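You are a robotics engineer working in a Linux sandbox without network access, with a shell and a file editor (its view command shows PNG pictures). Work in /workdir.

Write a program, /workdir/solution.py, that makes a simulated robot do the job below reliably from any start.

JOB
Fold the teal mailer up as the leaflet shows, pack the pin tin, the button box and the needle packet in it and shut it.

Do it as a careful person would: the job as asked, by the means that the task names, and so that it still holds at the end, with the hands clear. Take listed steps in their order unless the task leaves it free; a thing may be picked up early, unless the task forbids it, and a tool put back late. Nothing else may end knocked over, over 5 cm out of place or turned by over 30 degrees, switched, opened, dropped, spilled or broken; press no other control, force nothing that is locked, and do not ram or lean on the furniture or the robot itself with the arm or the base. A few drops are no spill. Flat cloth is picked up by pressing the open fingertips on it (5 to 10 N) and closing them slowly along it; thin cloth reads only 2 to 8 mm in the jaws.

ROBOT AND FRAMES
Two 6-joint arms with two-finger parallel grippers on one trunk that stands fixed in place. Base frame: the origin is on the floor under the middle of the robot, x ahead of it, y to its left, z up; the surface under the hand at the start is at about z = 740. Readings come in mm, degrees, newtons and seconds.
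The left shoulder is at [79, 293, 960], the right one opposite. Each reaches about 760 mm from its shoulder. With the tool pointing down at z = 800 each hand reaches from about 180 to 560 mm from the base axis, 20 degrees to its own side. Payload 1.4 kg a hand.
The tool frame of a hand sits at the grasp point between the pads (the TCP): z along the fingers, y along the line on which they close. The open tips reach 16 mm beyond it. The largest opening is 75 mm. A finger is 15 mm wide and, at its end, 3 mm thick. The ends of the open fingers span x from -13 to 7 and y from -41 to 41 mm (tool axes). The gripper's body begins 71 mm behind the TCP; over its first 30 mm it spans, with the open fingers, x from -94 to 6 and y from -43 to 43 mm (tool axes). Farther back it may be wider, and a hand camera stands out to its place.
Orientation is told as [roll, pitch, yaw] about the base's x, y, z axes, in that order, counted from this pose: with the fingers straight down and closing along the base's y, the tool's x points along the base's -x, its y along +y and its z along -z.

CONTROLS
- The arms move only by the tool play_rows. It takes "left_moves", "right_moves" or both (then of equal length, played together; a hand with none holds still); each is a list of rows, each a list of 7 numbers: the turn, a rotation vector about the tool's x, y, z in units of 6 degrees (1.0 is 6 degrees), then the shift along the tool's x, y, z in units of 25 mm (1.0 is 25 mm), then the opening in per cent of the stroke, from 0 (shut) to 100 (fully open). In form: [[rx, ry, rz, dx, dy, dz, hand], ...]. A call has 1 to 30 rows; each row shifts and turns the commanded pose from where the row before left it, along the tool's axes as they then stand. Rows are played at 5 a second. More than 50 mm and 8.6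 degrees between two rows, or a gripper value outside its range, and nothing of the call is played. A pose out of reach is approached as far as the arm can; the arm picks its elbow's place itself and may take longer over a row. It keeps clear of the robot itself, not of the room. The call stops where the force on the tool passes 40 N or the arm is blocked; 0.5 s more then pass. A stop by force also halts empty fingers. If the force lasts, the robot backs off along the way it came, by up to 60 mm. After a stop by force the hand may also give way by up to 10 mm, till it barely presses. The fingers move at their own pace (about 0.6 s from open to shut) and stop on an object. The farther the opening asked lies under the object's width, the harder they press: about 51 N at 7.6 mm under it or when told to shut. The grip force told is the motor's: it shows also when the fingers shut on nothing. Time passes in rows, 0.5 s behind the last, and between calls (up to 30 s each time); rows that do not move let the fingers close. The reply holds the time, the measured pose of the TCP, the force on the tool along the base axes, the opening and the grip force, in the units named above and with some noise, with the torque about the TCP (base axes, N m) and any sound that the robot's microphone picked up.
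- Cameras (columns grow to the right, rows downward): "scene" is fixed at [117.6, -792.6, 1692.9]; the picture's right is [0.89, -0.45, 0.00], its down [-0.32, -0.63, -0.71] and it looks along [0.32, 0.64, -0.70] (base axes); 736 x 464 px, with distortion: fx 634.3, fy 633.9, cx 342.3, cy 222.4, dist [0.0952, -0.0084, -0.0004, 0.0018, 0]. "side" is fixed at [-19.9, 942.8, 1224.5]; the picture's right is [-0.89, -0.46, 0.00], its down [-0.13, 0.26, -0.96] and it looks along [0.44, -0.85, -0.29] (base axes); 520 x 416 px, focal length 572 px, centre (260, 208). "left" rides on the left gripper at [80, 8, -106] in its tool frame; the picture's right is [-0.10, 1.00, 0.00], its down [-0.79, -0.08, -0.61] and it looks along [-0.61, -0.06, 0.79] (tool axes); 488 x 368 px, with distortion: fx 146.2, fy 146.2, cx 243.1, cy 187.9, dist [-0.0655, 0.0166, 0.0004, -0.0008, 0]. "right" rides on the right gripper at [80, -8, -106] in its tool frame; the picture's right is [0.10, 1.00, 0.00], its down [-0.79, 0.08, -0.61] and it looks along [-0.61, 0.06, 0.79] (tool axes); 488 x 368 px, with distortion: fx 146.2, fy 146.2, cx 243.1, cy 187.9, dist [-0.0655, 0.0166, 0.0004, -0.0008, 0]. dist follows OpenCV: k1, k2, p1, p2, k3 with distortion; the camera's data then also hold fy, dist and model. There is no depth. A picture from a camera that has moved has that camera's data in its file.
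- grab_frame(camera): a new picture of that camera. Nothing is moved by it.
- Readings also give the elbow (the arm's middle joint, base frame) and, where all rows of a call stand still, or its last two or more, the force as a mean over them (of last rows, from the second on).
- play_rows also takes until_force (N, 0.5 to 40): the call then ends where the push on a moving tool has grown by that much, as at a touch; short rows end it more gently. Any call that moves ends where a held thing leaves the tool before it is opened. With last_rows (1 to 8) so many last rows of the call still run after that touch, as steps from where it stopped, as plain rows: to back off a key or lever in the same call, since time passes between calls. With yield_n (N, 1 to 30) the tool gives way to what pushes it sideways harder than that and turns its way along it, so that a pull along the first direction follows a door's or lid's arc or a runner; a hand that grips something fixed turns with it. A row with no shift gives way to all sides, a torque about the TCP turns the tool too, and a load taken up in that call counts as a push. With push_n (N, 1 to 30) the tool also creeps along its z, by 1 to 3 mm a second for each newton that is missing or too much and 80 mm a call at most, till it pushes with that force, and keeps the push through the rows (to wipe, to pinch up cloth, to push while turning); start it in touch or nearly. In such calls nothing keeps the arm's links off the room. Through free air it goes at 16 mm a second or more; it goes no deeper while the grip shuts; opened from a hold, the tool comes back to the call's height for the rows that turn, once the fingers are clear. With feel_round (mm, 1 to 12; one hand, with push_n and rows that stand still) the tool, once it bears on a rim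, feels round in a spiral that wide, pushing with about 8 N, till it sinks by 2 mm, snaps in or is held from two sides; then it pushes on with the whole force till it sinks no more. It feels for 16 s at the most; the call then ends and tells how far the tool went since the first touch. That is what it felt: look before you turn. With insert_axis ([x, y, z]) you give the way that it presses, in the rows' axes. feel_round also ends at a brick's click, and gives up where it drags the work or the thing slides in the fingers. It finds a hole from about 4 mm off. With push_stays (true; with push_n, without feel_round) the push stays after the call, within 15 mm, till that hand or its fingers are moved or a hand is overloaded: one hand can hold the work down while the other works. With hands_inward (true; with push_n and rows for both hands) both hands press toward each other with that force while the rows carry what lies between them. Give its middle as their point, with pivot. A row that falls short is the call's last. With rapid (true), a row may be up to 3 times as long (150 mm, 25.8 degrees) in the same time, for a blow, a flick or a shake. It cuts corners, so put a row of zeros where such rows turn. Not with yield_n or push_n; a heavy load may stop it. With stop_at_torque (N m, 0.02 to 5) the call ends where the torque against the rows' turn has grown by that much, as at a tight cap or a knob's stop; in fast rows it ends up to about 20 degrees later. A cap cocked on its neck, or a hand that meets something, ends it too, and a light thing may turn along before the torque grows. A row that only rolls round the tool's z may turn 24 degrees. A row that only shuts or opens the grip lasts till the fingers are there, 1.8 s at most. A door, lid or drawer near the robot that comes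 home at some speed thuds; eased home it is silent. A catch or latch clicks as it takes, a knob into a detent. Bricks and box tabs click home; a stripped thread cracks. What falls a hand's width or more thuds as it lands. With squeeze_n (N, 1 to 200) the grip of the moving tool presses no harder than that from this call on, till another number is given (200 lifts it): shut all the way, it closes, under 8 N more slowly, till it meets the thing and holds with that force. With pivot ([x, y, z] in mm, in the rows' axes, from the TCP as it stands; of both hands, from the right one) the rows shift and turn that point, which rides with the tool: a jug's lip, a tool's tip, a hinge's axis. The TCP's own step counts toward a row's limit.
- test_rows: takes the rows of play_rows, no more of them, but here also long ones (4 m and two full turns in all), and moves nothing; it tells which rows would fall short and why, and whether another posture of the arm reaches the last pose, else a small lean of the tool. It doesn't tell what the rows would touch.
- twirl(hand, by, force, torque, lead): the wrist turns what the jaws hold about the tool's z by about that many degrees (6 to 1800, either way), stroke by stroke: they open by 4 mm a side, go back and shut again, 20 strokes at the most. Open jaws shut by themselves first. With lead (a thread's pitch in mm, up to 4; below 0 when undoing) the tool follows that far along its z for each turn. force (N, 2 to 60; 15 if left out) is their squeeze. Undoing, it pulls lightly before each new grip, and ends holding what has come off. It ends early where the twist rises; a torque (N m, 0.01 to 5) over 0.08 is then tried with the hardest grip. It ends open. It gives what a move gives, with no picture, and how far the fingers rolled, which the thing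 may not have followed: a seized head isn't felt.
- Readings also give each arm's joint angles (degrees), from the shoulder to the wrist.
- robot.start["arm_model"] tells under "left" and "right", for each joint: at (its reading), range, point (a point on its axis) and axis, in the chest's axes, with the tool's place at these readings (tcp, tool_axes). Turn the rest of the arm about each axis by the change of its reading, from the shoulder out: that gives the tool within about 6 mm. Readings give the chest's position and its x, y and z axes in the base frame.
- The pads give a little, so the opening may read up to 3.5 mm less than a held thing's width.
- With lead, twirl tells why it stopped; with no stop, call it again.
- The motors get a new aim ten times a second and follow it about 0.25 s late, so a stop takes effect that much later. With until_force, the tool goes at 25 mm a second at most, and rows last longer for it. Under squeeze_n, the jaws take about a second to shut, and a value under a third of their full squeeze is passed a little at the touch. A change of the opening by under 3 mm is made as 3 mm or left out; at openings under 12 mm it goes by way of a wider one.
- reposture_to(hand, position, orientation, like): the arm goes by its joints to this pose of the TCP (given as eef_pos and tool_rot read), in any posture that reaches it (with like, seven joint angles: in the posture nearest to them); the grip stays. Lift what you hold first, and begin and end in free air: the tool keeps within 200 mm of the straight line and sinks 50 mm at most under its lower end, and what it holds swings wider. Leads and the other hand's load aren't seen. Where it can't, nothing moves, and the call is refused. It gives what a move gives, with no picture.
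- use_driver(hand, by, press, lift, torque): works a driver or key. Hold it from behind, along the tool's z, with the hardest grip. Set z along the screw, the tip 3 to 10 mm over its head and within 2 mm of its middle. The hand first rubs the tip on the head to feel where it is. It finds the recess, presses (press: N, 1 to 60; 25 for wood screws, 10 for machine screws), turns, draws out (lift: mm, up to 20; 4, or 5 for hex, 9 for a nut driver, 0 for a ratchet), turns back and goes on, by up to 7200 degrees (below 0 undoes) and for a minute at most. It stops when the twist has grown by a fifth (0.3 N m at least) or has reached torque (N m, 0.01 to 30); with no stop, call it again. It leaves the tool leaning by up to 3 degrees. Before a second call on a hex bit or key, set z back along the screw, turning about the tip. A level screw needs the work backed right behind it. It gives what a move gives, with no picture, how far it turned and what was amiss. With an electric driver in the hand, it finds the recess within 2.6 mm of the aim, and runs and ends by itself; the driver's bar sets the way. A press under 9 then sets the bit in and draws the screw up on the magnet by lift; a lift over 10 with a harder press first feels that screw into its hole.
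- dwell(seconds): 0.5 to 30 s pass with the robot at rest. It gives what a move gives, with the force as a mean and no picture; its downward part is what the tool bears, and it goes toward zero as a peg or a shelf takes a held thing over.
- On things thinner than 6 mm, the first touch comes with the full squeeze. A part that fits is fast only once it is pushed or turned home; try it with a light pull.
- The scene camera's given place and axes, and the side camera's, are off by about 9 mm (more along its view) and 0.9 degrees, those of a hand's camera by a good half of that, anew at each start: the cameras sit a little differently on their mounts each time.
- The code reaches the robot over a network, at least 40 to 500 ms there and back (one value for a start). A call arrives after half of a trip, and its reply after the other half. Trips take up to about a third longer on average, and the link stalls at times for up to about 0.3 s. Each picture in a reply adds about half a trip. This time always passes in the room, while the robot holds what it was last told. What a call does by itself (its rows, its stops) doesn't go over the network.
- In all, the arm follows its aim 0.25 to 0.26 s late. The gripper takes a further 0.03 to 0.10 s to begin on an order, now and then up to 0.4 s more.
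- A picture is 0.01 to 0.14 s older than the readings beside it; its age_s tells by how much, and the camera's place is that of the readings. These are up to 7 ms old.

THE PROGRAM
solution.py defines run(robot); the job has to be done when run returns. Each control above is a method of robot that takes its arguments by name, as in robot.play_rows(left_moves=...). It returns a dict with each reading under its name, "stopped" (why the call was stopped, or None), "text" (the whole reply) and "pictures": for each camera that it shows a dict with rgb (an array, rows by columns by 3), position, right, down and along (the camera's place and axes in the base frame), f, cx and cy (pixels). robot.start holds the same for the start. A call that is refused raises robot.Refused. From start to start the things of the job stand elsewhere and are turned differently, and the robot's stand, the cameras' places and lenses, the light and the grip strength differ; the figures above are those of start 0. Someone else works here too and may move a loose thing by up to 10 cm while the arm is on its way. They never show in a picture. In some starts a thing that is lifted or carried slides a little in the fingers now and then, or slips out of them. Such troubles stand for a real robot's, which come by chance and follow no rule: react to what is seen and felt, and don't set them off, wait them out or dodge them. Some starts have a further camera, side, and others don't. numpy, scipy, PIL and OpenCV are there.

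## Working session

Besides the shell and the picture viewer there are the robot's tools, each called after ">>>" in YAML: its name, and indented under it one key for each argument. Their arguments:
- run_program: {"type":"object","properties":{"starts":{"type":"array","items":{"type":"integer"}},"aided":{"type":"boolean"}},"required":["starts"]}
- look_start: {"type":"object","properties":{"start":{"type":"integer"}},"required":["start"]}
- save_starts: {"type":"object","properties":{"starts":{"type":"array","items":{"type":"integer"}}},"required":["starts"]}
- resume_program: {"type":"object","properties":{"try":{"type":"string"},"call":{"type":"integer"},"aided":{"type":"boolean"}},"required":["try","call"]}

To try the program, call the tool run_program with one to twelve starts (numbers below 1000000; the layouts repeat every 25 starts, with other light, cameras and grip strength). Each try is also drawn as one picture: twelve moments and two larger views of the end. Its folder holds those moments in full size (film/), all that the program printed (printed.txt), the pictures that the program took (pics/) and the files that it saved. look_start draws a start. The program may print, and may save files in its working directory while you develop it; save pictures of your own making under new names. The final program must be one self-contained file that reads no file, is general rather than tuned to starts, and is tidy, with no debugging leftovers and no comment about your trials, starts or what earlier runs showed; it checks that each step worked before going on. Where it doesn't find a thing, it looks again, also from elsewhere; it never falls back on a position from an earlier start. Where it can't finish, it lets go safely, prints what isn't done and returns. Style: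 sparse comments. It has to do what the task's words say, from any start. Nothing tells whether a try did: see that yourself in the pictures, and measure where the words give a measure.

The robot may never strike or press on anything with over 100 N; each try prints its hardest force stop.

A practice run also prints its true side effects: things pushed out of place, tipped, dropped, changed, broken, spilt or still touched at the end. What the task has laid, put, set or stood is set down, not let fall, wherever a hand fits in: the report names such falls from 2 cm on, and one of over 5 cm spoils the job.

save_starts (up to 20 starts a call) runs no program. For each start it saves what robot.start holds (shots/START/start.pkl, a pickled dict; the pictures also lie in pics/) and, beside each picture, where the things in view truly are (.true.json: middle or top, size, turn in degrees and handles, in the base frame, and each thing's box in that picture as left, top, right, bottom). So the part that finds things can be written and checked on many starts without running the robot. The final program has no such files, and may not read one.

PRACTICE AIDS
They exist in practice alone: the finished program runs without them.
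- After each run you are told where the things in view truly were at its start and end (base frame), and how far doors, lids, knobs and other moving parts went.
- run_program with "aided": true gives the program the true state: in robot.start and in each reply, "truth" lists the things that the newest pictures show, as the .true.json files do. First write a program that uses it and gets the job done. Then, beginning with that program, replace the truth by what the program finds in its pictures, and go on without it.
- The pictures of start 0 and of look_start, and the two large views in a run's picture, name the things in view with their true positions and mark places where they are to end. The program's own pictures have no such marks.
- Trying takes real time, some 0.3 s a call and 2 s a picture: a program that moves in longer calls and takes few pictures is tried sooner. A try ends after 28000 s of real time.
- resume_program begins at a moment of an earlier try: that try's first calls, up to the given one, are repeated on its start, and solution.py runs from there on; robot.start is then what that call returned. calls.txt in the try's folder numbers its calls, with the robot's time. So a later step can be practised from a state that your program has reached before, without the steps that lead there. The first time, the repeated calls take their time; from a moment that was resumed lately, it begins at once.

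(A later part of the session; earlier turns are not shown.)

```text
truly, parts that move: teal mailer front wall turns from 90 (shut) to 0 (open) degrees: 0 at the start, 0 to 146.8 on the way, 89.1 at the end; teal mailer right front ear turns from 90 (shut) to 0 (open) degrees: -0 at the start, -27.9 to 153.7 on the way, 89.4 at the end; teal mailer right outer wall turns from 90 (shut) to 0 (open) degrees: -0 at the start, -0 to 90.5 on the way, 89.5 at the end; teal mailer left front ear turns from 90 (shut) to 0 (open) degrees: -0 at the start, -27.9 to 152.9 on the way, 89.4 at the end; teal mailer right wall top turns from 90 (shut) to 0 (open) degrees: -0 at the start, -0.1 to 98.8 on the way, 92.1 at the end; teal mailer right inner wall turns from 90 (shut) to 0 (open) degrees: -0 at the start, -0 to 110.2 on the way, 87.2 at the end; teal mailer left outer wall turns from 90 (shut) to 0 (open) degrees: -0 at the start, -0 to 90.5 on the way, 89.5 at the end; teal mailer back wall turns from 90 (shut) to 0 (open) degrees: -0 at the start, -0.1 to 156 on the way, 91.4 at the end
The mailer is folded, packed and shut.

start 168: the program ran to its end; ended at 1314 s after 510 calls; force stops 0; side effects: none; picture: runs/095_start168/film.png
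truly, at the start (base frame, mm): teal mailer middle [454.0, -100.0, 741.0], turned 57.0 degrees; pin tin middle [445.0, 192.0, 748.0], turned -56.0 degrees; teal mailer inside top [451.0, -98.0, 743.0], turned 57.0 degrees; button box middle [368.0, 147.0, 748.0], turned -75.0 degrees; needle packet middle [442.0, 104.0, 748.0], turned -87.0 degrees; teal mailer left lid wing middle [284.0, -94.0, 741.0], turned to 0.0 degrees (shut 90.0, open 0.0); teal mailer lid middle [331.0, -21.0, 741.0], turned to -0.0 degrees (shut 90.0, open 0.0); teal mailer left back ear middle [342.0, -141.0, 741.0], turned to 0.0 degrees (shut 90.0, open 0.0); teal mailer tuck flap middle [273.0, 16.0, 741.0], turned to -0.0 degrees (shut 90.0, open 0.0); teal mailer back wall middle [392.0, -60.0, 741.0], turned to -0.0 degrees (shut 90.0, open 0.0); teal mailer right lid wing middle [378.0, 52.0, 741.0], turned to 0.0 degrees (shut 90.0, open 0.0); teal mailer left outer wall middle [397.0, -190.0, 741.0], turned to -0.0 degrees (shut 90.0, open 0.0); teal mailer left wall top middle [380.0, -216.0, 741.0], turned to -0.0 degrees (shut 90.0, open 0.0); teal mailer left inner wall middle [364.0, -241.0, 741.0], turned to -0.0 degrees (shut 90.0, open 0.0); teal mailer right back ear middle [444.0, 19.0, 741.0], turned to 0.0 degrees (shut 90.0, open 0.0); teal mailer left front ear middle [464.0, -219.0, 741.0], turned to -0.0 degrees (shut 90.0, open 0.0)
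truly, at the end (base frame, mm): teal mailer middle [385.0, -32.0, 741.0], turned 105.0 degrees; pin tin middle [412.0, -55.0, 751.0], turned -75.0 degrees; teal mailer inside top [381.0, -33.0, 743.0], turned 105.0 degrees; button box middle [398.0, -3.0, 751.0], turned 105.0 degrees; needle packet middle [361.0, -41.0, 751.0], turned -76.0 degrees; ribbon reel middle [354.0, -495.0, 778.0], turned 0.0 degrees; ribbon reel middle [408.0, -495.0, 778.0], turned 0.0 degrees; ribbon reel middle [462.0, -495.0, 778.0], turned 0.0 degrees; teal mailer right wall top middle [365.0, 41.0, 796.0], turned to 91.6 degrees (shut 90.0, open 0.0); teal mailer right outer wall middle [365.0, 44.0, 769.0], turned to 89.5 degrees (shut 90.0, open 0.0); teal mailer right front ear middle [391.0, 48.0, 768.0], turned to 89.4 degrees (shut 90.0, open 0.0); teal mailer right inner wall middle [366.0, 37.0, 770.0], turned to 87.6 degrees (shut 90.0, open 0.0); reel holder middle [462.0, -495.0, 747.0], turned 0.0 degrees; teal mailer right lid wing middle [367.0, 31.0, 775.0], turned to 93.6 degrees (shut 90.0, open 0.0); teal mailer right back ear middle [340.0, 34.0, 767.0], turned to 89.4 degrees (shut 90.0, open 0.0); ribbon reel middle [516.0, -495.0, 778.0], turned 0.0 degrees
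truly, parts that move: teal mailer left lid wing turns from 90 (shut) to 0 (open) degrees: 0 at the start, -1.2 to 157.8 on the way, 93.8 at the end; teal mailer lid turns from 90 (shut) to 0 (open) degrees: -0 at the start, -94 to 91.5 on the way, 90.9 at the end; teal mailer left back ear turns from 90 (shut) to 0 (open) degrees: 0 at the start, -58.5 to 150.7 on the way, 89.4 at the end; teal mailer tuck flap turns from 90 (shut) to 0 (open) degrees: -0 at the start, -18.3 to 140.4 on the way, 88.7 at the end; teal mailer back wall turns from 90 (shut) to 0 (open) degrees: -0 at the start, -0.2 to 154.7 on the way, 91.3 at the end; teal mailer right lid wing turns from 90 (shut) to 0 (open) degrees: 0 at the start, 0 to 157.5 on the way, 93.6 at the end; teal mailer left outer wall turns from 90 (shut) to 0 (open) degrees: -0 at the start, -0.1 to 90.5 on the way, 89.5 at the end; teal mailer left wall top turns from 90 (shut) to 0 (open) degrees: -0 at the start, -0.5 to 98.9 on the way, 93.4 at the end
The mailer is folded, packed and shut.

start 169: the program ran to its end; ended at 1391 s after 509 calls; force stops 0; side effects: none; picture: runs/095_start169/film.png
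truly, at the start (base frame, mm): teal mailer middle [406.0, -288.0, 741.0], turned -95.0 degrees; pin tin middle [434.0, 97.0, 748.0], turned 75.0 degrees; teal mailer inside top [410.0, -289.0, 743.0], turned -95.0 degrees; button box middle [483.0, -28.0, 748.0], turned 54.0 degrees; needle packet middle [566.0, 94.0, 748.0], turned 17.0 degrees; teal mailer front wall middle [333.0, -282.0, 741.0], turned to 0.0 degrees (shut 90.0, open 0.0); teal mailer right front ear middle [326.0, -377.0, 741.0], turned to -0.0 degrees (shut 90.0, open 0.0); teal mailer left front ear middle [341.0, -188.0, 741.0], turned to -0.0 degrees (shut 90.0, open 0.0); teal mailer right outer wall middle [398.0, -394.0, 741.0], turned to -0.0 degrees (shut 90.0, open 0.0); teal mailer left outer wall middle [414.0, -183.0, 741.0], turned to -0.0 degrees (shut 90.0, open 0.0); teal mailer right wall top middle [395.0, -425.0, 741.0], turned to -0.0 degrees (shut 90.0, open 0.0); teal mailer back wall middle [480.0, -294.0, 741.0], turned to -0.0 degrees (shut 90.0, open 0.0); teal mailer left wall top middle [417.0, -152.0, 741.0], turned to -0.0 degrees (shut 90.0, open 0.0); teal mailer right inner wall middle [393.0, -455.0, 741.0], turned to -0.0 degrees (shut 90.0, open 0.0); teal mailer right back ear middle [471.0, -389.0, 741.0], turned to 0.0 degrees (shut 90.0, open 0.0); teal mailer left back ear middle [486.0, -199.0, 741.0], turned to 0.0 degrees (shut 90.0, open 0.0)
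truly, at the end (base frame, mm): teal mailer middle [387.0, -65.0, 741.0], turned 107.0 degrees; pin tin middle [415.0, -88.0, 751.0], turned 107.0 degrees; teal mailer inside top [383.0, -66.0, 743.0], turned 107.0 degrees; button box middle [402.0, -31.0, 751.0], turned -75.0 degrees; needle packet middle [364.0, -69.0, 751.0], turned -73.0 degrees; ribbon reel middle [354.0, -545.0, 778.0], turned 0.0 degrees; ribbon reel middle [408.0, -545.0, 778.0], turned 0.0 degrees; teal mailer right wall top middle [365.0, 7.0, 796.0], turned to 91.4 degrees (shut 90.0, open 0.0); ribbon reel middle [462.0, -545.0, 778.0], turned 0.0 degrees; teal mailer right outer wall middle [364.0, 11.0, 769.0], turned to 89.5 degrees (shut 90.0, open 0.0); teal mailer right front ear middle [391.0, 15.0, 768.0], turned to 89.4 degrees (shut 90.0, open 0.0); teal mailer right inner wall middle [366.0, 4.0, 770.0], turned to 87.8 degrees (shut 90.0, open 0.0); teal mailer right lid wing middle [367.0, -2.0, 775.0], turned to 94.3 degrees (shut 90.0, open 0.0); teal mailer right back ear middle [340.0, 0.0, 767.0], turned to 89.4 degrees (shut 90.0, open 0.0); reel holder middle [462.0, -545.0, 747.0], turned 0.0 degrees; ribbon reel middle [516.0, -545.0, 778.0], turned 0.0 degrees
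truly, parts that move: teal mailer front wall turns from 90 (shut) to 0 (open) degrees: 0 at the start, 0 to 145 on the way, 89.1 at the end; teal mailer right front ear turns from 90 (shut) to 0 (open) degrees: -0 at the start, -24.3 to 154.7 on the way, 89.4 at the end; teal mailer left front ear turns from 90 (shut) to 0 (open) degrees: -0 at the start, -24.3 to 156.1 on the way, 89.4 at the end; teal mailer right outer wall turns from 90 (shut) to 0 (open) degrees: -0 at the start, -0 to 90.5 on the way, 89.5 at the end; teal mailer left outer wall turns from 90 (shut) to 0 (open) degrees: -0 at the start, -0 to 90.5 on the way, 89.5 at the end; teal mailer right wall top turns from 90 (shut) to 0 (open) degrees: -0 at the start, -0 to 99.1 on the way, 91.4 at the end; teal mailer back wall turns from 90 (shut) to 0 (open) degrees: -0 at the start, -0.2 to 157.7 on the way, 91.3 at the end; teal mailer left wall top turns from 90 (shut) to 0 (open) degrees: -0 at the start, -0.6 to 98.9 on the way, 91.3 at the end
The mailer is folded, packed and shut.

start 172: the program ran to its end; ended at 1120 s after 463 calls; force stops 0; side effects: none; picture: runs/095_start172/film.png
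truly, at the start (base frame, mm): teal mailer middle [457.0, -170.0, 741.0], turned -162.0 degrees; pin tin middle [467.0, 137.0, 748.0], turned 54.0 degrees; teal mailer inside top [458.0, -174.0, 743.0], turned -162.0 degrees; button box middle [502.0, 27.0, 748.0], turned 113.0 degrees; needle packet middle [600.0, 129.0, 748.0], turned 18.0 degrees; teal mailer right inner wall middle [298.0, -222.0, 741.0], turned to -0.0 degrees (shut 90.0, open 0.0); teal mailer right wall top middle [327.0, -213.0, 741.0], turned to -0.0 degrees (shut 90.0, open 0.0); teal mailer right front ear middle [344.0, -131.0, 741.0], turned to -0.0 degrees (shut 90.0, open 0.0); teal mailer right outer wall middle [356.0, -203.0, 741.0], turned to -0.0 degrees (shut 90.0, open 0.0); teal mailer right back ear middle [389.0, -269.0, 741.0], turned to 0.0 degrees (shut 90.0, open 0.0); teal mailer front wall middle [434.0, -100.0, 741.0], turned to 0.0 degrees (shut 90.0, open 0.0); teal mailer back wall middle [480.0, -241.0, 741.0], turned to -0.0 degrees (shut 90.0, open 0.0); teal mailer right lid wing middle [420.0, -336.0, 741.0], turned to 0.0 degrees (shut 90.0, open 0.0); teal mailer lid middle [503.0, -309.0, 741.0], turned to -0.0 degrees (shut 90.0, open 0.0); teal mailer left front ear middle [524.0, -72.0, 741.0], turned to -0.0 degrees (shut 90.0, open 0.0); teal mailer left outer wall middle [557.0, -137.0, 741.0], turned to -0.0 degrees (shut 90.0, open 0.0)
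truly, at the end (base frame, mm): teal mailer middle [389.0, -65.0, 741.0], turned 107.0 degrees; pin tin middle [417.0, -87.0, 751.0], turned 108.0 degrees; teal mailer inside top [385.0, -67.0, 743.0], turned 107.0 degrees; button box middle [402.0, -34.0, 751.0], turned 108.0 degrees; needle packet middle [367.0, -72.0, 751.0], turned -74.0 degrees; ribbon reel middle [404.0, -545.0, 778.0], turned 0.0 degrees; teal mailer right wall top middle [367.0, 6.0, 796.0], turned to 91.4 degrees (shut 90.0, open 0.0); ribbon reel middle [458.0, -545.0, 778.0], turned 0.0 degrees; teal mailer right outer wall middle [366.0, 10.0, 769.0], turned to 89.5 degrees (shut 90.0, open 0.0); teal mailer right front ear middle [393.0, 14.0, 768.0], turned to 89.4 degrees (shut 90.0, open 0.0); teal mailer right inner wall middle [368.0, 3.0, 770.0], turned to 87.8 degrees (shut 90.0, open 0.0); teal mailer right lid wing middle [369.0, -3.0, 775.0], turned to 94.0 degrees (shut 90.0, open 0.0); teal mailer right back ear middle [342.0, -1.0, 767.0], turned to 89.4 degrees (shut 90.0, open 0.0); ribbon reel middle [512.0, -545.0, 778.0], turned 0.0 degrees; reel holder middle [512.0, -545.0, 747.0], turned 0.0 degrees; teal mailer lid middle [389.0, -66.0, 795.0], turned to 90.9 degrees (shut 90.0, open 0.0)
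truly, parts that move: teal mailer right inner wall turns from 90 (shut) to 0 (open) degrees: -0 at the start, -0 to 112.1 on the way, 87.8 at the end; teal mailer right wall top turns from 90 (shut) to 0 (open) degrees: -0 at the start, -0.1 to 98.8 on the way, 91.4 at the end; teal mailer right front ear turns from 90 (shut) to 0 (open) degrees: -0 at the start, -21 to 154.5 on the way, 89.4 at the end; teal mailer right outer wall turns from 90 (shut) to 0 (open) degrees: -0 at the start, -0 to 90.5 on the way, 89.5 at the end; teal mailer right back ear turns from 90 (shut) to 0 (open) degrees: 0 at the start, -58.8 to 152.1 on the way, 89.4 at the end; teal mailer front wall turns from 90 (shut) to 0 (open) degrees: 0 at the start, -0.2 to 143.8 on the way, 89.1 at the end; teal mailer back wall turns from 90 (shut) to 0 (open) degrees: -0 at the start, -0 to 154.8 on the way, 91.3 at the end; teal mailer right lid wing turns from 90 (shut) to 0 (open) degrees: 0 at the start, 0 to 158.2 on the way, 94 at the end
The mailer is folded, packed and shut.

start 173: the program ran to its end; ended at 1221 s after 489 calls; force stops 0; side effects: none; picture: runs/095_start173/film.png
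truly, at the start (base frame, mm): teal mailer middle [429.0, -176.0, 741.0], turned 155.0 degrees; pin tin middle [507.0, 139.0, 748.0], turned 54.0 degrees; teal mailer inside top [428.0, -180.0, 743.0], turned 155.0 degrees; button box middle [471.0, 53.0, 748.0], turned -19.0 degrees; needle packet middle [317.0, 81.0, 748.0], turned -117.0 degrees; teal mailer right outer wall middle [333.0, -132.0, 741.0], turned to -0.0 degrees (shut 90.0, open 0.0); teal mailer right back ear middle [313.0, -202.0, 741.0], turned to 0.0 degrees (shut 90.0, open 0.0); teal mailer right wall top middle [305.0, -119.0, 741.0], turned to -0.0 degrees (shut 90.0, open 0.0); teal mailer back wall middle [398.0, -244.0, 741.0], turned to -0.0 degrees (shut 90.0, open 0.0); teal mailer right front ear middle [374.0, -71.0, 741.0], turned to -0.0 degrees (shut 90.0, open 0.0); teal mailer right inner wall middle [278.0, -106.0, 741.0], turned to -0.0 degrees (shut 90.0, open 0.0); teal mailer front wall middle [460.0, -109.0, 741.0], turned to 0.0 degrees (shut 90.0, open 0.0); teal mailer right lid wing middle [289.0, -273.0, 741.0], turned to 0.0 degrees (shut 90.0, open 0.0); teal mailer lid middle [368.0, -309.0, 741.0], turned to -0.0 degrees (shut 90.0, open 0.0); teal mailer left back ear middle [485.0, -282.0, 741.0], turned to 0.0 degrees (shut 90.0, open 0.0); teal mailer left outer wall middle [526.0, -221.0, 741.0], turned to -0.0 degrees (shut 90.0, open 0.0)
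truly, at the end (base frame, mm): teal mailer middle [389.0, -14.0, 741.0], turned 103.0 degrees; pin tin middle [416.0, -40.0, 751.0], turned 104.0 degrees; teal mailer inside top [386.0, -15.0, 743.0], turned 103.0 degrees; button box middle [402.0, 13.0, 751.0], turned 103.0 degrees; needle packet middle [365.0, -21.0, 751.0], turned -78.0 degrees; ribbon reel middle [354.0, -495.0, 778.0], turned 0.0 degrees; ribbon reel middle [408.0, -495.0, 778.0], turned 0.0 degrees; teal mailer right wall top middle [372.0, 59.0, 796.0], turned to 91.8 degrees (shut 90.0, open 0.0); ribbon reel middle [462.0, -495.0, 778.0], turned 0.0 degrees; teal mailer right outer wall middle [372.0, 62.0, 769.0], turned to 89.5 degrees (shut 90.0, open 0.0); teal mailer right front ear middle [399.0, 65.0, 768.0], turned to 89.4 degrees (shut 90.0, open 0.0); teal mailer right inner wall middle [373.0, 55.0, 770.0], turned to 87.5 degrees (shut 90.0, open 0.0); teal mailer right back ear middle [347.0, 53.0, 767.0], turned to 89.4 degrees (shut 90.0, open 0.0); teal mailer right lid wing middle [374.0, 49.0, 775.0], turned to 93.9 degrees (shut 90.0, open 0.0); reel holder middle [462.0, -495.0, 747.0], turned 0.0 degrees; ribbon reel middle [516.0, -495.0, 778.0], turned 0.0 degrees
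truly, parts that move: teal mailer right outer wall turns from 90 (shut) to 0 (open) degrees: -0 at the start, -0 to 90.7 on the way, 89.5 at the end; teal mailer right back ear turns from 90 (shut) to 0 (open) degrees: 0 at the start, -47.7 to 150 on the way, 89.4 at the end; teal mailer right wall top turns from 90 (shut) to 0 (open) degrees: -0 at the start, -0 to 97.6 on the way, 91.8 at the end; teal mailer back wall turns from 90 (shut) to 0 (open) degrees: -0 at the start, -0.1 to 151.6 on the way, 91.3 at the end; teal mailer right front ear turns from 90 (shut) to 0 (open) degrees: -0 at the start, -27.9 to 161.7 on the way, 89.4 at the end; teal mailer right inner wall turns from 90 (shut) to 0 (open) degrees: -0 at the start, -0 to 110.4 on the way, 87.5 at the end; teal mailer front wall turns from 90 (shut) to 0 (open) degrees: 0 at the start, -0.6 to 146.7 on the way, 89.1 at the end; teal mailer right lid wing turns from 90 (shut) to 0 (open) degrees: 0 at the start, 0 to 158 on the way, 93.9 at the end
The mailer is folded, packed and shut.

start 174: the program ran to its end; ended at 1324 s after 552 calls; force stops 0; side effects: none; picture: runs/095_start174/film.png
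truly, at the start (base frame, mm): teal mailer middle [302.0, -162.0, 741.0], turned -77.0 degrees; pin tin middle [380.0, 11.0, 748.0], turned 112.0 degrees; teal mailer inside top [306.0, -162.0, 743.0], turned -77.0 degrees; button box middle [401.0, 101.0, 748.0], turned -17.0 degrees; needle packet middle [510.0, 155.0, 748.0], turned -135.0 degrees; teal mailer back wall middle [374.0, -146.0, 741.0], turned to -0.0 degrees (shut 90.0, open 0.0); teal mailer lid middle [445.0, -130.0, 741.0], turned to -0.0 degrees (shut 90.0, open 0.0); teal mailer right back ear middle [393.0, -239.0, 741.0], turned to 0.0 degrees (shut 90.0, open 0.0); teal mailer left back ear middle [352.0, -54.0, 741.0], turned to 0.0 degrees (shut 90.0, open 0.0); teal mailer right outer wall middle [325.0, -266.0, 741.0], turned to -0.0 degrees (shut 90.0, open 0.0); teal mailer right lid wing middle [464.0, -215.0, 741.0], turned to 0.0 degrees (shut 90.0, open 0.0); teal mailer left outer wall middle [278.0, -59.0, 741.0], turned to -0.0 degrees (shut 90.0, open 0.0); teal mailer left lid wing middle [425.0, -46.0, 741.0], turned to 0.0 degrees (shut 90.0, open 0.0); teal mailer front wall middle [230.0, -179.0, 741.0], turned to 0.0 degrees (shut 90.0, open 0.0); teal mailer right wall top middle [332.0, -296.0, 741.0], turned to -0.0 degrees (shut 90.0, open 0.0); teal mailer left wall top middle [272.0, -29.0, 741.0], turned to -0.0 degrees (shut 90.0, open 0.0)
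truly, at the end (base frame, mm): teal mailer middle [376.0, -29.0, 741.0], turned 105.0 degrees; pin tin middle [402.0, -53.0, 751.0], turned -74.0 degrees; teal mailer inside top [372.0, -30.0, 743.0], turned 105.0 degrees; button box middle [389.0, 4.0, 751.0], turned -75.0 degrees; needle packet middle [352.0, -36.0, 751.0], turned 102.0 degrees; ribbon reel middle [308.0, -495.0, 778.0], turned 0.0 degrees; ribbon reel middle [362.0, -495.0, 778.0], turned 0.0 degrees; ribbon reel middle [254.0, -495.0, 778.0], turned 0.0 degrees; ribbon reel middle [416.0, -495.0, 778.0], turned 0.0 degrees; reel holder middle [362.0, -495.0, 747.0], turned 0.0 degrees; teal mailer right wall top middle [356.0, 44.0, 796.0], turned to 92.6 degrees (shut 90.0, open 0.0); ribbon reel middle [470.0, -495.0, 778.0], turned 0.0 degrees; teal mailer right outer wall middle [355.0, 47.0, 769.0], turned to 89.5 degrees (shut 90.0, open 0.0); teal mailer right front ear middle [382.0, 50.0, 768.0], turned to 89.4 degrees (shut 90.0, open 0.0); teal mailer right inner wall middle [357.0, 40.0, 770.0], turned to 86.7 degrees (shut 90.0, open 0.0); teal mailer right lid wing middle [358.0, 34.0, 775.0], turned to 93.4 degrees (shut 90.0, open 0.0)
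truly, parts that move: teal mailer back wall turns from 90 (shut) to 0 (open) degrees: -0 at the start, -0 to 154.8 on the way, 91.3 at the end; teal mailer lid turns from 90 (shut) to 0 (open) degrees: -0 at the start, -96.2 to 91.5 on the way, 90.7 at the end; teal mailer right back ear turns from 90 (shut) to 0 (open) degrees: 0 at the start, -58.9 to 149.1 on the way, 89.4 at the end; teal mailer left back ear turns from 90 (shut) to 0 (open) degrees: 0 at the start, -58.9 to 153.4 on the way, 89.4 at the end; teal mailer right outer wall turns from 90 (shut) to 0 (open) degrees: -0 at the start, -0 to 90.5 on the way, 89.5 at the end; teal mailer right lid wing turns from 90 (shut) to 0 (open) degrees: 0 at the start, 0 to 157.3 on the way, 93.4 at the end; teal mailer left outer wall turns from 90 (shut) to 0 (open) degrees: -0 at the start, -0.1 to 90.5 on the way, 89.5 at the end; teal mailer left lid wing turns from 90 (shut) to 0 (open) degrees: 0 at the start, 0 to 157.3 on the way, 93.3 at the end
The mailer is folded, packed and shut.

start 175: the program ran to its end; ended at 1295 s after 513 calls; force stops 0; side effects: none; picture: runs/095_start175/film.png
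truly, at the start (base frame, mm): teal mailer middle [440.0, -160.0, 741.0], turned -28.0 degrees; pin tin middle [525.0, 182.0, 748.0], turned -11.0 degrees; teal mailer inside top [442.0, -157.0, 743.0], turned -28.0 degrees; button box middle [343.0, 78.0, 748.0], turned -169.0 degrees; needle packet middle [424.0, 98.0, 748.0], turned 112.0 degrees; teal mailer left wall top middle [319.0, -97.0, 741.0], turned to -0.0 degrees (shut 90.0, open 0.0); teal mailer left front ear middle [322.0, -181.0, 741.0], turned to -0.0 degrees (shut 90.0, open 0.0); teal mailer left lid wing middle [431.0, 9.0, 741.0], turned to 0.0 degrees (shut 90.0, open 0.0); teal mailer left outer wall middle [346.0, -111.0, 741.0], turned to -0.0 degrees (shut 90.0, open 0.0); teal mailer left inner wall middle [292.0, -83.0, 741.0], turned to -0.0 degrees (shut 90.0, open 0.0); teal mailer left back ear middle [390.0, -52.0, 741.0], turned to 0.0 degrees (shut 90.0, open 0.0); teal mailer front wall middle [406.0, -226.0, 741.0], turned to 0.0 degrees (shut 90.0, open 0.0); teal mailer tuck flap middle [540.0, 30.0, 741.0], turned to -0.0 degrees (shut 90.0, open 0.0); teal mailer back wall middle [474.0, -95.0, 741.0], turned to -0.0 degrees (shut 90.0, open 0.0); teal mailer lid middle [508.0, -31.0, 741.0], turned to -0.0 degrees (shut 90.0, open 0.0); teal mailer right front ear middle [491.0, -269.0, 741.0], turned to -0.0 degrees (shut 90.0, open 0.0)
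truly, at the end (base frame, mm): teal mailer middle [386.0, -23.0, 741.0], turned 105.0 degrees; pin tin middle [413.0, -46.0, 751.0], turned -75.0 degrees; teal mailer inside top [383.0, -24.0, 743.0], turned 105.0 degrees; button box middle [399.0, 9.0, 751.0], turned 105.0 degrees; needle packet middle [363.0, -33.0, 751.0], turned 106.0 degrees; ribbon reel middle [404.0, -495.0, 778.0], turned 0.0 degrees; teal mailer right wall top middle [367.0, 49.0, 796.0], turned to 91.4 degrees (shut 90.0, open 0.0); ribbon reel middle [458.0, -495.0, 778.0], turned 0.0 degrees; teal mailer right outer wall middle [366.0, 52.0, 769.0], turned to 89.5 degrees (shut 90.0, open 0.0); teal mailer right front ear middle [393.0, 56.0, 768.0], turned to 89.4 degrees (shut 90.0, open 0.0); teal mailer right inner wall middle [368.0, 46.0, 770.0], turned to 87.8 degrees (shut 90.0, open 0.0); teal mailer right lid wing middle [368.0, 40.0, 775.0], turned to 93.0 degrees (shut 90.0, open 0.0); teal mailer right back ear middle [342.0, 42.0, 767.0], turned to 89.4 degrees (shut 90.0, open 0.0); ribbon reel middle [512.0, -495.0, 778.0], turned 0.0 degrees; reel holder middle [512.0, -495.0, 747.0], turned 0.0 degrees; teal mailer lid middle [386.0, -23.0, 795.0], turned to 90.7 degrees (shut 90.0, open 0.0)
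truly, parts that move: teal mailer left wall top turns from 90 (shut) to 0 (open) degrees: -0 at the start, -0.5 to 99.1 on the way, 92.5 at the end; teal mailer left front ear turns from 90 (shut) to 0 (open) degrees: -0 at the start, -42.8 to 151.6 on the way, 89.4 at the end; teal mailer left lid wing turns from 90 (shut) to 0 (open) degrees: 0 at the start, 0 to 157.8 on the way, 93.8 at the end; teal mailer left outer wall turns from 90 (shut) to 0 (open) degrees: -0 at the start, -0.1 to 90.5 on the way, 89.5 at the end; teal mailer left inner wall turns from 90 (shut) to 0 (open) degrees: -0 at the start, -0 to 110.1 on the way, 86.7 at the end; teal mailer left back ear turns from 90 (shut) to 0 (open) degrees: 0 at the start, -68.7 to 148.5 on the way, 89.4 at the end; teal mailer front wall turns from 90 (shut) to 0 (open) degrees: 0 at the start, 0 to 150.4 on the way, 89.1 at the end; teal mailer tuck flap turns from 90 (shut) to 0 (open) degrees: -0 at the start, -19.1 to 141.3 on the way, 88.8 at the end
The mailer is folded, packed and shut.

start 177: the program ran to its end; ended at 1160 s after 488 calls; force stops 0; side effects: none; picture: runs/095_start177/film.png
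truly, at the start (base frame, mm): teal mailer middle [488.0, -218.0, 741.0], turned -116.0 degrees; pin tin middle [430.0, -30.0, 748.0], turned 82.0 degrees; teal mailer inside top [492.0, -220.0, 743.0], turned -116.0 degrees; button box middle [529.0, 101.0, 748.0], turned 117.0 degrees; needle packet middle [673.0, 81.0, 748.0], turned 176.0 degrees; teal mailer right front ear middle [381.0, -271.0, 741.0], turned to -0.0 degrees (shut 90.0, open 0.0); teal mailer front wall middle [422.0, -185.0, 741.0], turned to 0.0 degrees (shut 90.0, open 0.0); teal mailer right outer wall middle [441.0, -313.0, 741.0], turned to -0.0 degrees (shut 90.0, open 0.0); teal mailer right wall top middle [427.0, -341.0, 741.0], turned to -0.0 degrees (shut 90.0, open 0.0); teal mailer right inner wall middle [414.0, -368.0, 741.0], turned to -0.0 degrees (shut 90.0, open 0.0); teal mailer left front ear middle [465.0, -101.0, 741.0], turned to -0.0 degrees (shut 90.0, open 0.0); teal mailer right back ear middle [511.0, -335.0, 741.0], turned to 0.0 degrees (shut 90.0, open 0.0); teal mailer back wall middle [554.0, -251.0, 741.0], turned to -0.0 degrees (shut 90.0, open 0.0); teal mailer left outer wall middle [535.0, -123.0, 741.0], turned to -0.0 degrees (shut 90.0, open 0.0); ribbon reel middle [404.0, -495.0, 778.0], turned 0.0 degrees; teal mailer left wall top middle [548.0, -95.0, 741.0], turned to -0.0 degrees (shut 90.0, open 0.0)
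truly, at the end (base frame, mm): teal mailer middle [384.0, -16.0, 741.0], turned 105.0 degrees; pin tin middle [413.0, -36.0, 751.0], turned 105.0 degrees; teal mailer inside top [380.0, -17.0, 743.0], turned 105.0 degrees; button box middle [397.0, 16.0, 751.0], turned 106.0 degrees; needle packet middle [359.0, -25.0, 751.0], turned 106.0 degrees; ribbon reel middle [404.0, -495.0, 778.0], turned 0.0 degrees; teal mailer right wall top middle [364.0, 56.0, 797.0], turned to 90.5 degrees (shut 90.0, open 0.0); ribbon reel middle [458.0, -495.0, 778.0], turned 0.0 degrees; teal mailer right outer wall middle [364.0, 60.0, 769.0], turned to 89.5 degrees (shut 90.0, open 0.0); teal mailer right front ear middle [391.0, 63.0, 768.0], turned to 89.4 degrees (shut 90.0, open 0.0); teal mailer right inner wall middle [365.0, 53.0, 770.0], turned to 88.8 degrees (shut 90.0, open 0.0); teal mailer right lid wing middle [366.0, 47.0, 775.0], turned to 94.7 degrees (shut 90.0, open 0.0); teal mailer right back ear middle [340.0, 49.0, 767.0], turned to 89.4 degrees (shut 90.0, open 0.0); ribbon reel middle [512.0, -495.0, 778.0], turned 0.0 degrees; reel holder middle [512.0, -495.0, 747.0], turned 0.0 degrees; teal mailer lid middle [384.0, -16.0, 795.0], turned to 90.9 degrees (shut 90.0, open 0.0)
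truly, parts that move: teal mailer right front ear turns from 90 (shut) to 0 (open) degrees: -0 at the start, -24.1 to 153.3 on the way, 89.4 at the end; teal mailer front wall turns from 90 (shut) to 0 (open) degrees: 0 at the start, -0.1 to 144.9 on the way, 89.1 at the end; teal mailer right outer wall turns from 90 (shut) to 0 (open) degrees: -0 at the start, -0 to 90.5 on the way, 89.5 at the end; teal mailer right wall top turns from 90 (shut) to 0 (open) degrees: -0 at the start, -0 to 98.8 on the way, 90.5 at the end; teal mailer right inner wall turns from 90 (shut) to 0 (open) degrees: -0 at the start, -0 to 111.7 on the way, 88.8 at the end; teal mailer left front ear turns from 90 (shut) to 0 (open) degrees: -0 at the start, -24.1 to 156 on the way, 89.4 at the end; teal mailer right back ear turns from 90 (shut) to 0 (open) degrees: 0 at the start, -56.6 to 148.6 on the way, 89.4 at the end; teal mailer back wall turns from 90 (shut) to 0 (open) degrees: -0 at the start, -0.1 to 154.2 on the way, 91.4 at the end
The mailer is folded, packed and shut.

start 179: the program ran to its end; ended at 1262 s after 484 calls; force stops 0; side effects: none; picture: runs/095_start179/film.png
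truly, at the start (base frame, mm): teal mailer middle [412.0, -29.0, 741.0], turned -91.0 degrees; pin tin middle [649.0, 137.0, 748.0], turned -26.0 degrees; teal mailer inside top [416.0, -29.0, 743.0], turned -91.0 degrees; button box middle [692.0, 218.0, 748.0], turned 62.0 degrees; needle packet middle [518.0, 223.0, 748.0], turned -57.0 degrees; teal mailer right front ear middle [337.0, -122.0, 741.0], turned to -0.0 degrees (shut 90.0, open 0.0); teal mailer front wall middle [338.0, -27.0, 741.0], turned to 0.0 degrees (shut 90.0, open 0.0); teal mailer left inner wall middle [416.0, 138.0, 741.0], turned to -0.0 degrees (shut 90.0, open 0.0); teal mailer right outer wall middle [409.0, -135.0, 741.0], turned to -0.0 degrees (shut 90.0, open 0.0); teal mailer left wall top middle [415.0, 108.0, 741.0], turned to -0.0 degrees (shut 90.0, open 0.0); teal mailer right wall top middle [408.0, -166.0, 741.0], turned to -0.0 degrees (shut 90.0, open 0.0); teal mailer left front ear middle [342.0, 68.0, 741.0], turned to -0.0 degrees (shut 90.0, open 0.0); teal mailer right inner wall middle [407.0, -196.0, 741.0], turned to -0.0 degrees (shut 90.0, open 0.0); teal mailer left outer wall middle [415.0, 77.0, 741.0], turned to -0.0 degrees (shut 90.0, open 0.0); teal mailer right back ear middle [482.0, -126.0, 741.0], turned to 0.0 degrees (shut 90.0, open 0.0); teal mailer back wall middle [486.0, -31.0, 741.0], turned to -0.0 degrees (shut 90.0, open 0.0)
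truly, at the end (base frame, mm): teal mailer middle [401.0, 16.0, 741.0], turned 106.0 degrees; pin tin middle [427.0, -7.0, 751.0], turned -77.0 degrees; teal mailer inside top [397.0, 15.0, 743.0], turned 106.0 degrees; button box middle [413.0, 48.0, 751.0], turned -75.0 degrees; needle packet middle [377.0, 9.0, 751.0], turned -75.0 degrees; ribbon reel middle [404.0, -445.0, 778.0], turned 0.0 degrees; ribbon reel middle [458.0, -445.0, 778.0], turned 0.0 degrees; teal mailer right wall top middle [381.0, 88.0, 796.0], turned to 91.7 degrees (shut 90.0, open 0.0); teal mailer right outer wall middle [380.0, 92.0, 769.0], turned to 89.5 degrees (shut 90.0, open 0.0); teal mailer right front ear middle [407.0, 96.0, 768.0], turned to 89.4 degrees (shut 90.0, open 0.0); teal mailer right inner wall middle [382.0, 85.0, 770.0], turned to 87.6 degrees (shut 90.0, open 0.0); teal mailer right back ear middle [356.0, 81.0, 767.0], turned to 89.4 degrees (shut 90.0, open 0.0); teal mailer right lid wing middle [382.0, 79.0, 775.0], turned to 94.1 degrees (shut 90.0, open 0.0); ribbon reel middle [512.0, -445.0, 778.0], turned 0.0 degrees; reel holder middle [512.0, -445.0, 747.0], turned 0.0 degrees; ribbon reel middle [566.0, -445.0, 778.0], turned 0.0 degrees
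truly, parts that move: teal mailer right front ear turns from 90 (shut) to 0 (open) degrees: -0 at the start, -27.8 to 151.5 on the way, 89.4 at the end; teal mailer front wall turns from 90 (shut) to 0 (open) degrees: 0 at the start, 0 to 146.2 on the way, 89.1 at the end; teal mailer left inner wall turns from 90 (shut) to 0 (open) degrees: -0 at the start, -0 to 110.1 on the way, 87 at the end; teal mailer right outer wall turns from 90 (shut) to 0 (open) degrees: -0 at the start, -0 to 90.5 on the way, 89.5 at the end; teal mailer left wall top turns from 90 (shut) to 0 (open) degrees: -0 at the start, -0 to 98.6 on the way, 92.2 at the end; teal mailer right wall top turns from 90 (shut) to 0 (open) degrees: -0 at the start, -0 to 98.9 on the way, 91.7 at the end; teal mailer left front ear turns from 90 (shut) to 0 (open) degrees: -0 at the start, -27.8 to 157.7 on the way, 89.4 at the end; teal mailer right inner wall turns from 90 (shut) to 0 (open) degrees: -0 at the start, -0 to 111.3 on the way, 87.6 at the end
The mailer is folded, packed and shut.

start 181: the program ran to its end; ended at 1346 s after 530 calls; force stops 0; side effects: none; picture: runs/095_start181/film.png
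truly, at the start (base frame, mm): teal mailer middle [311.0, -58.0, 741.0], turned -109.0 degrees; pin tin middle [265.0, 148.0, 748.0], turned -134.0 degrees; teal mailer inside top [315.0, -59.0, 743.0], turned -109.0 degrees; button box middle [557.0, 130.0, 748.0], turned 106.0 degrees; needle packet middle [479.0, 113.0, 748.0], turned -138.0 degrees; teal mailer back wall middle [381.0, -82.0, 741.0], turned to -0.0 degrees (shut 90.0, open 0.0); teal mailer left inner wall middle [366.0, 100.0, 741.0], turned to -0.0 degrees (shut 90.0, open 0.0); teal mailer right outer wall middle [276.0, -158.0, 741.0], turned to -0.0 degrees (shut 90.0, open 0.0); teal mailer right back ear middle [348.0, -171.0, 741.0], turned to 0.0 degrees (shut 90.0, open 0.0); teal mailer left wall top middle [356.0, 72.0, 741.0], turned to -0.0 degrees (shut 90.0, open 0.0); teal mailer front wall middle [241.0, -33.0, 741.0], turned to 0.0 degrees (shut 90.0, open 0.0); teal mailer right wall top middle [266.0, -187.0, 741.0], turned to -0.0 degrees (shut 90.0, open 0.0); teal mailer right front ear middle [211.0, -123.0, 741.0], turned to -0.0 degrees (shut 90.0, open 0.0); teal mailer left outer wall middle [346.0, 43.0, 741.0], turned to -0.0 degrees (shut 90.0, open 0.0); teal mailer left back ear middle [411.0, 8.0, 741.0], turned to 0.0 degrees (shut 90.0, open 0.0); teal mailer lid middle [449.0, -106.0, 741.0], turned to -0.0 degrees (shut 90.0, open 0.0)
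truly, at the end (base frame, mm): teal mailer middle [392.0, -10.0, 741.0], turned 104.0 degrees; pin tin middle [415.0, -34.0, 751.0], turned -77.0 degrees; teal mailer inside top [388.0, -11.0, 743.0], turned 104.0 degrees; button box middle [403.0, 20.0, 751.0], turned 103.0 degrees; needle packet middle [366.0, -16.0, 751.0], turned -75.0 degrees; ribbon reel middle [362.0, -495.0, 778.0], turned 0.0 degrees; ribbon reel middle [308.0, -495.0, 778.0], turned 0.0 degrees; ribbon reel middle [416.0, -495.0, 778.0], turned 0.0 degrees; ribbon reel middle [254.0, -495.0, 778.0], turned 0.0 degrees; reel holder middle [362.0, -495.0, 747.0], turned 0.0 degrees; teal mailer right wall top middle [373.0, 62.0, 796.0], turned to 91.7 degrees (shut 90.0, open 0.0); teal mailer right outer wall middle [372.0, 66.0, 769.0], turned to 89.5 degrees (shut 90.0, open 0.0); ribbon reel middle [470.0, -495.0, 778.0], turned 0.0 degrees; teal mailer right front ear middle [399.0, 69.0, 768.0], turned to 89.4 degrees (shut 90.0, open 0.0); teal mailer right inner wall middle [374.0, 59.0, 770.0], turned to 87.5 degrees (shut 90.0, open 0.0); teal mailer right back ear middle [348.0, 56.0, 767.0], turned to 89.4 degrees (shut 90.0, open 0.0)
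truly, parts that move: teal mailer back wall turns from 90 (shut) to 0 (open) degrees: -0 at the start, -0.1 to 156.7 on the way, 91.3 at the end; teal mailer left inner wall turns from 90 (shut) to 0 (open) degrees: -0 at the start, -0 to 113.4 on the way, 86.9 at the end; teal mailer right outer wall turns from 90 (shut) to 0 (open) degrees: -0 at the start, -0 to 90.5 on the way, 89.5 at the end; teal mailer right back ear turns from 90 (shut) to 0 (open) degrees: 0 at the start, -65 to 149 on the way, 89.4 at the end; teal mailer left wall top turns from 90 (shut) to 0 (open) degrees: -0 at the start, -0.2 to 99.4 on the way, 92.3 at the end; teal mailer front wall turns from 90 (shut) to 0 (open) degrees: 0 at the start, 0 to 147 on the way, 89.1 at the end; teal mailer right wall top turns from 90 (shut) to 0 (open) degrees: -0 at the start, -0 to 99.1 on the way, 91.7 at the end; teal mailer right front ear turns from 90 (shut) to 0 (open) degrees: -0 at the start, -28.3 to 153.8 on the way, 89.4 at the end
The mailer is folded, packed and shut.
```

```bash
cd /workdir; ls runs/095_start165 runs/095_start165/film; cat runs/095_start*/printed.txt | sort | uniq -c; python -c "
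from PIL import Image; print(Image.open('/workdir/runs/095_start165/film.png').size)"
```

```text
runs/095_start165:
calls.txt
film
film.png
pics
printed.txt
solution.py

runs/095_start165/film:
00_0s.png
01_41s.png
02_98s.png
03_138s.png
04_212s.png
05_306s.png
06_428s.png
07_595s.png
08_824s.png
09_964s.png
10_1134s.png
11_1285s.png
     12 The mailer is folded, packed and shut.
(1280, 1000)
```

View /workdir/runs/095_start165/film.png

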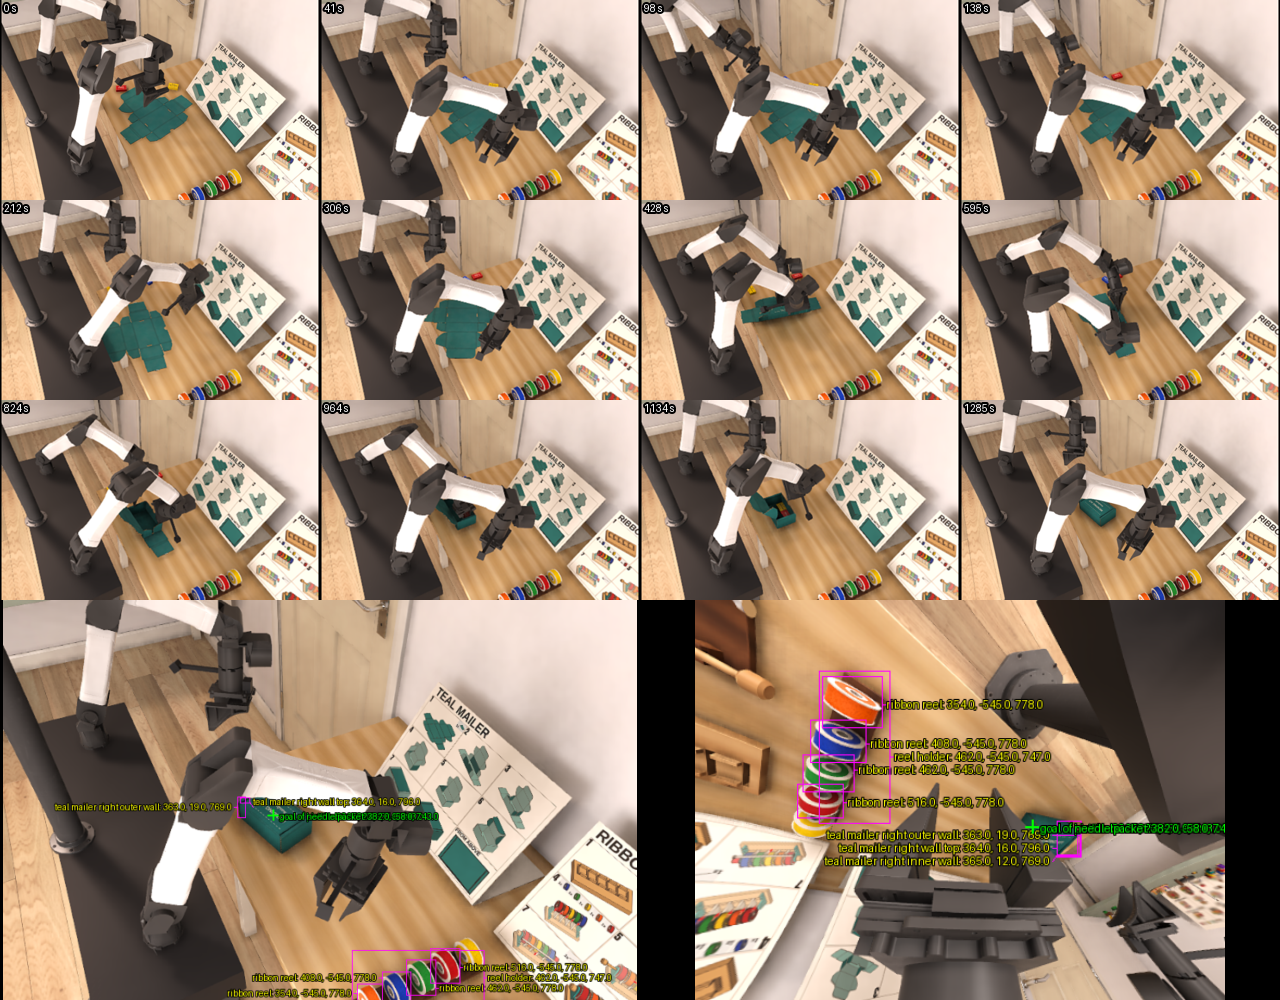

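```bash
cd /workdir; cat > tmp/ends.py <<'E'
import sys,glob,json,cv2,numpy as np
run=sys.argv[1]; ims=[]
for d in sorted(glob.glob(f'/workdir/runs/{run}_start*')):
    p=sorted(glob.glob(d+'/pics/*left.png'))[-1]; im=cv2.imread(p)
    f=im.astype(float); m=((f[...,2]-f[...,1])/(f.max(-1)+10)<-0.2).astype(np.uint8); m=cv2.morphologyEx(m,cv2.MORPH_OPEN,np.ones((7,7)))
    n,l,st,c=cv2.connectedComponentsWithStats(m); x,y=c[1+st[1:,4].argmax()]
    o=cv2.resize(cv2.getRectSubPix(im,(150,120),(x,y)),(300,240),interpolation=cv2.INTER_CUBIC)
    cv2.putText(o,d[-3:],(4,18),0,.6,(0,0,255),2); ims.append(o)
ims+=[ims[0]*0]*(-len(ims)%4)
cv2.imwrite(f'/workdir/tmp/ends_{run}.png',np.vstack([np.hstack(ims[i:i+4]) for i in range(0,len(ims),4)]))
E
python tmp/ends.py 095
```

```text
(no output)
```

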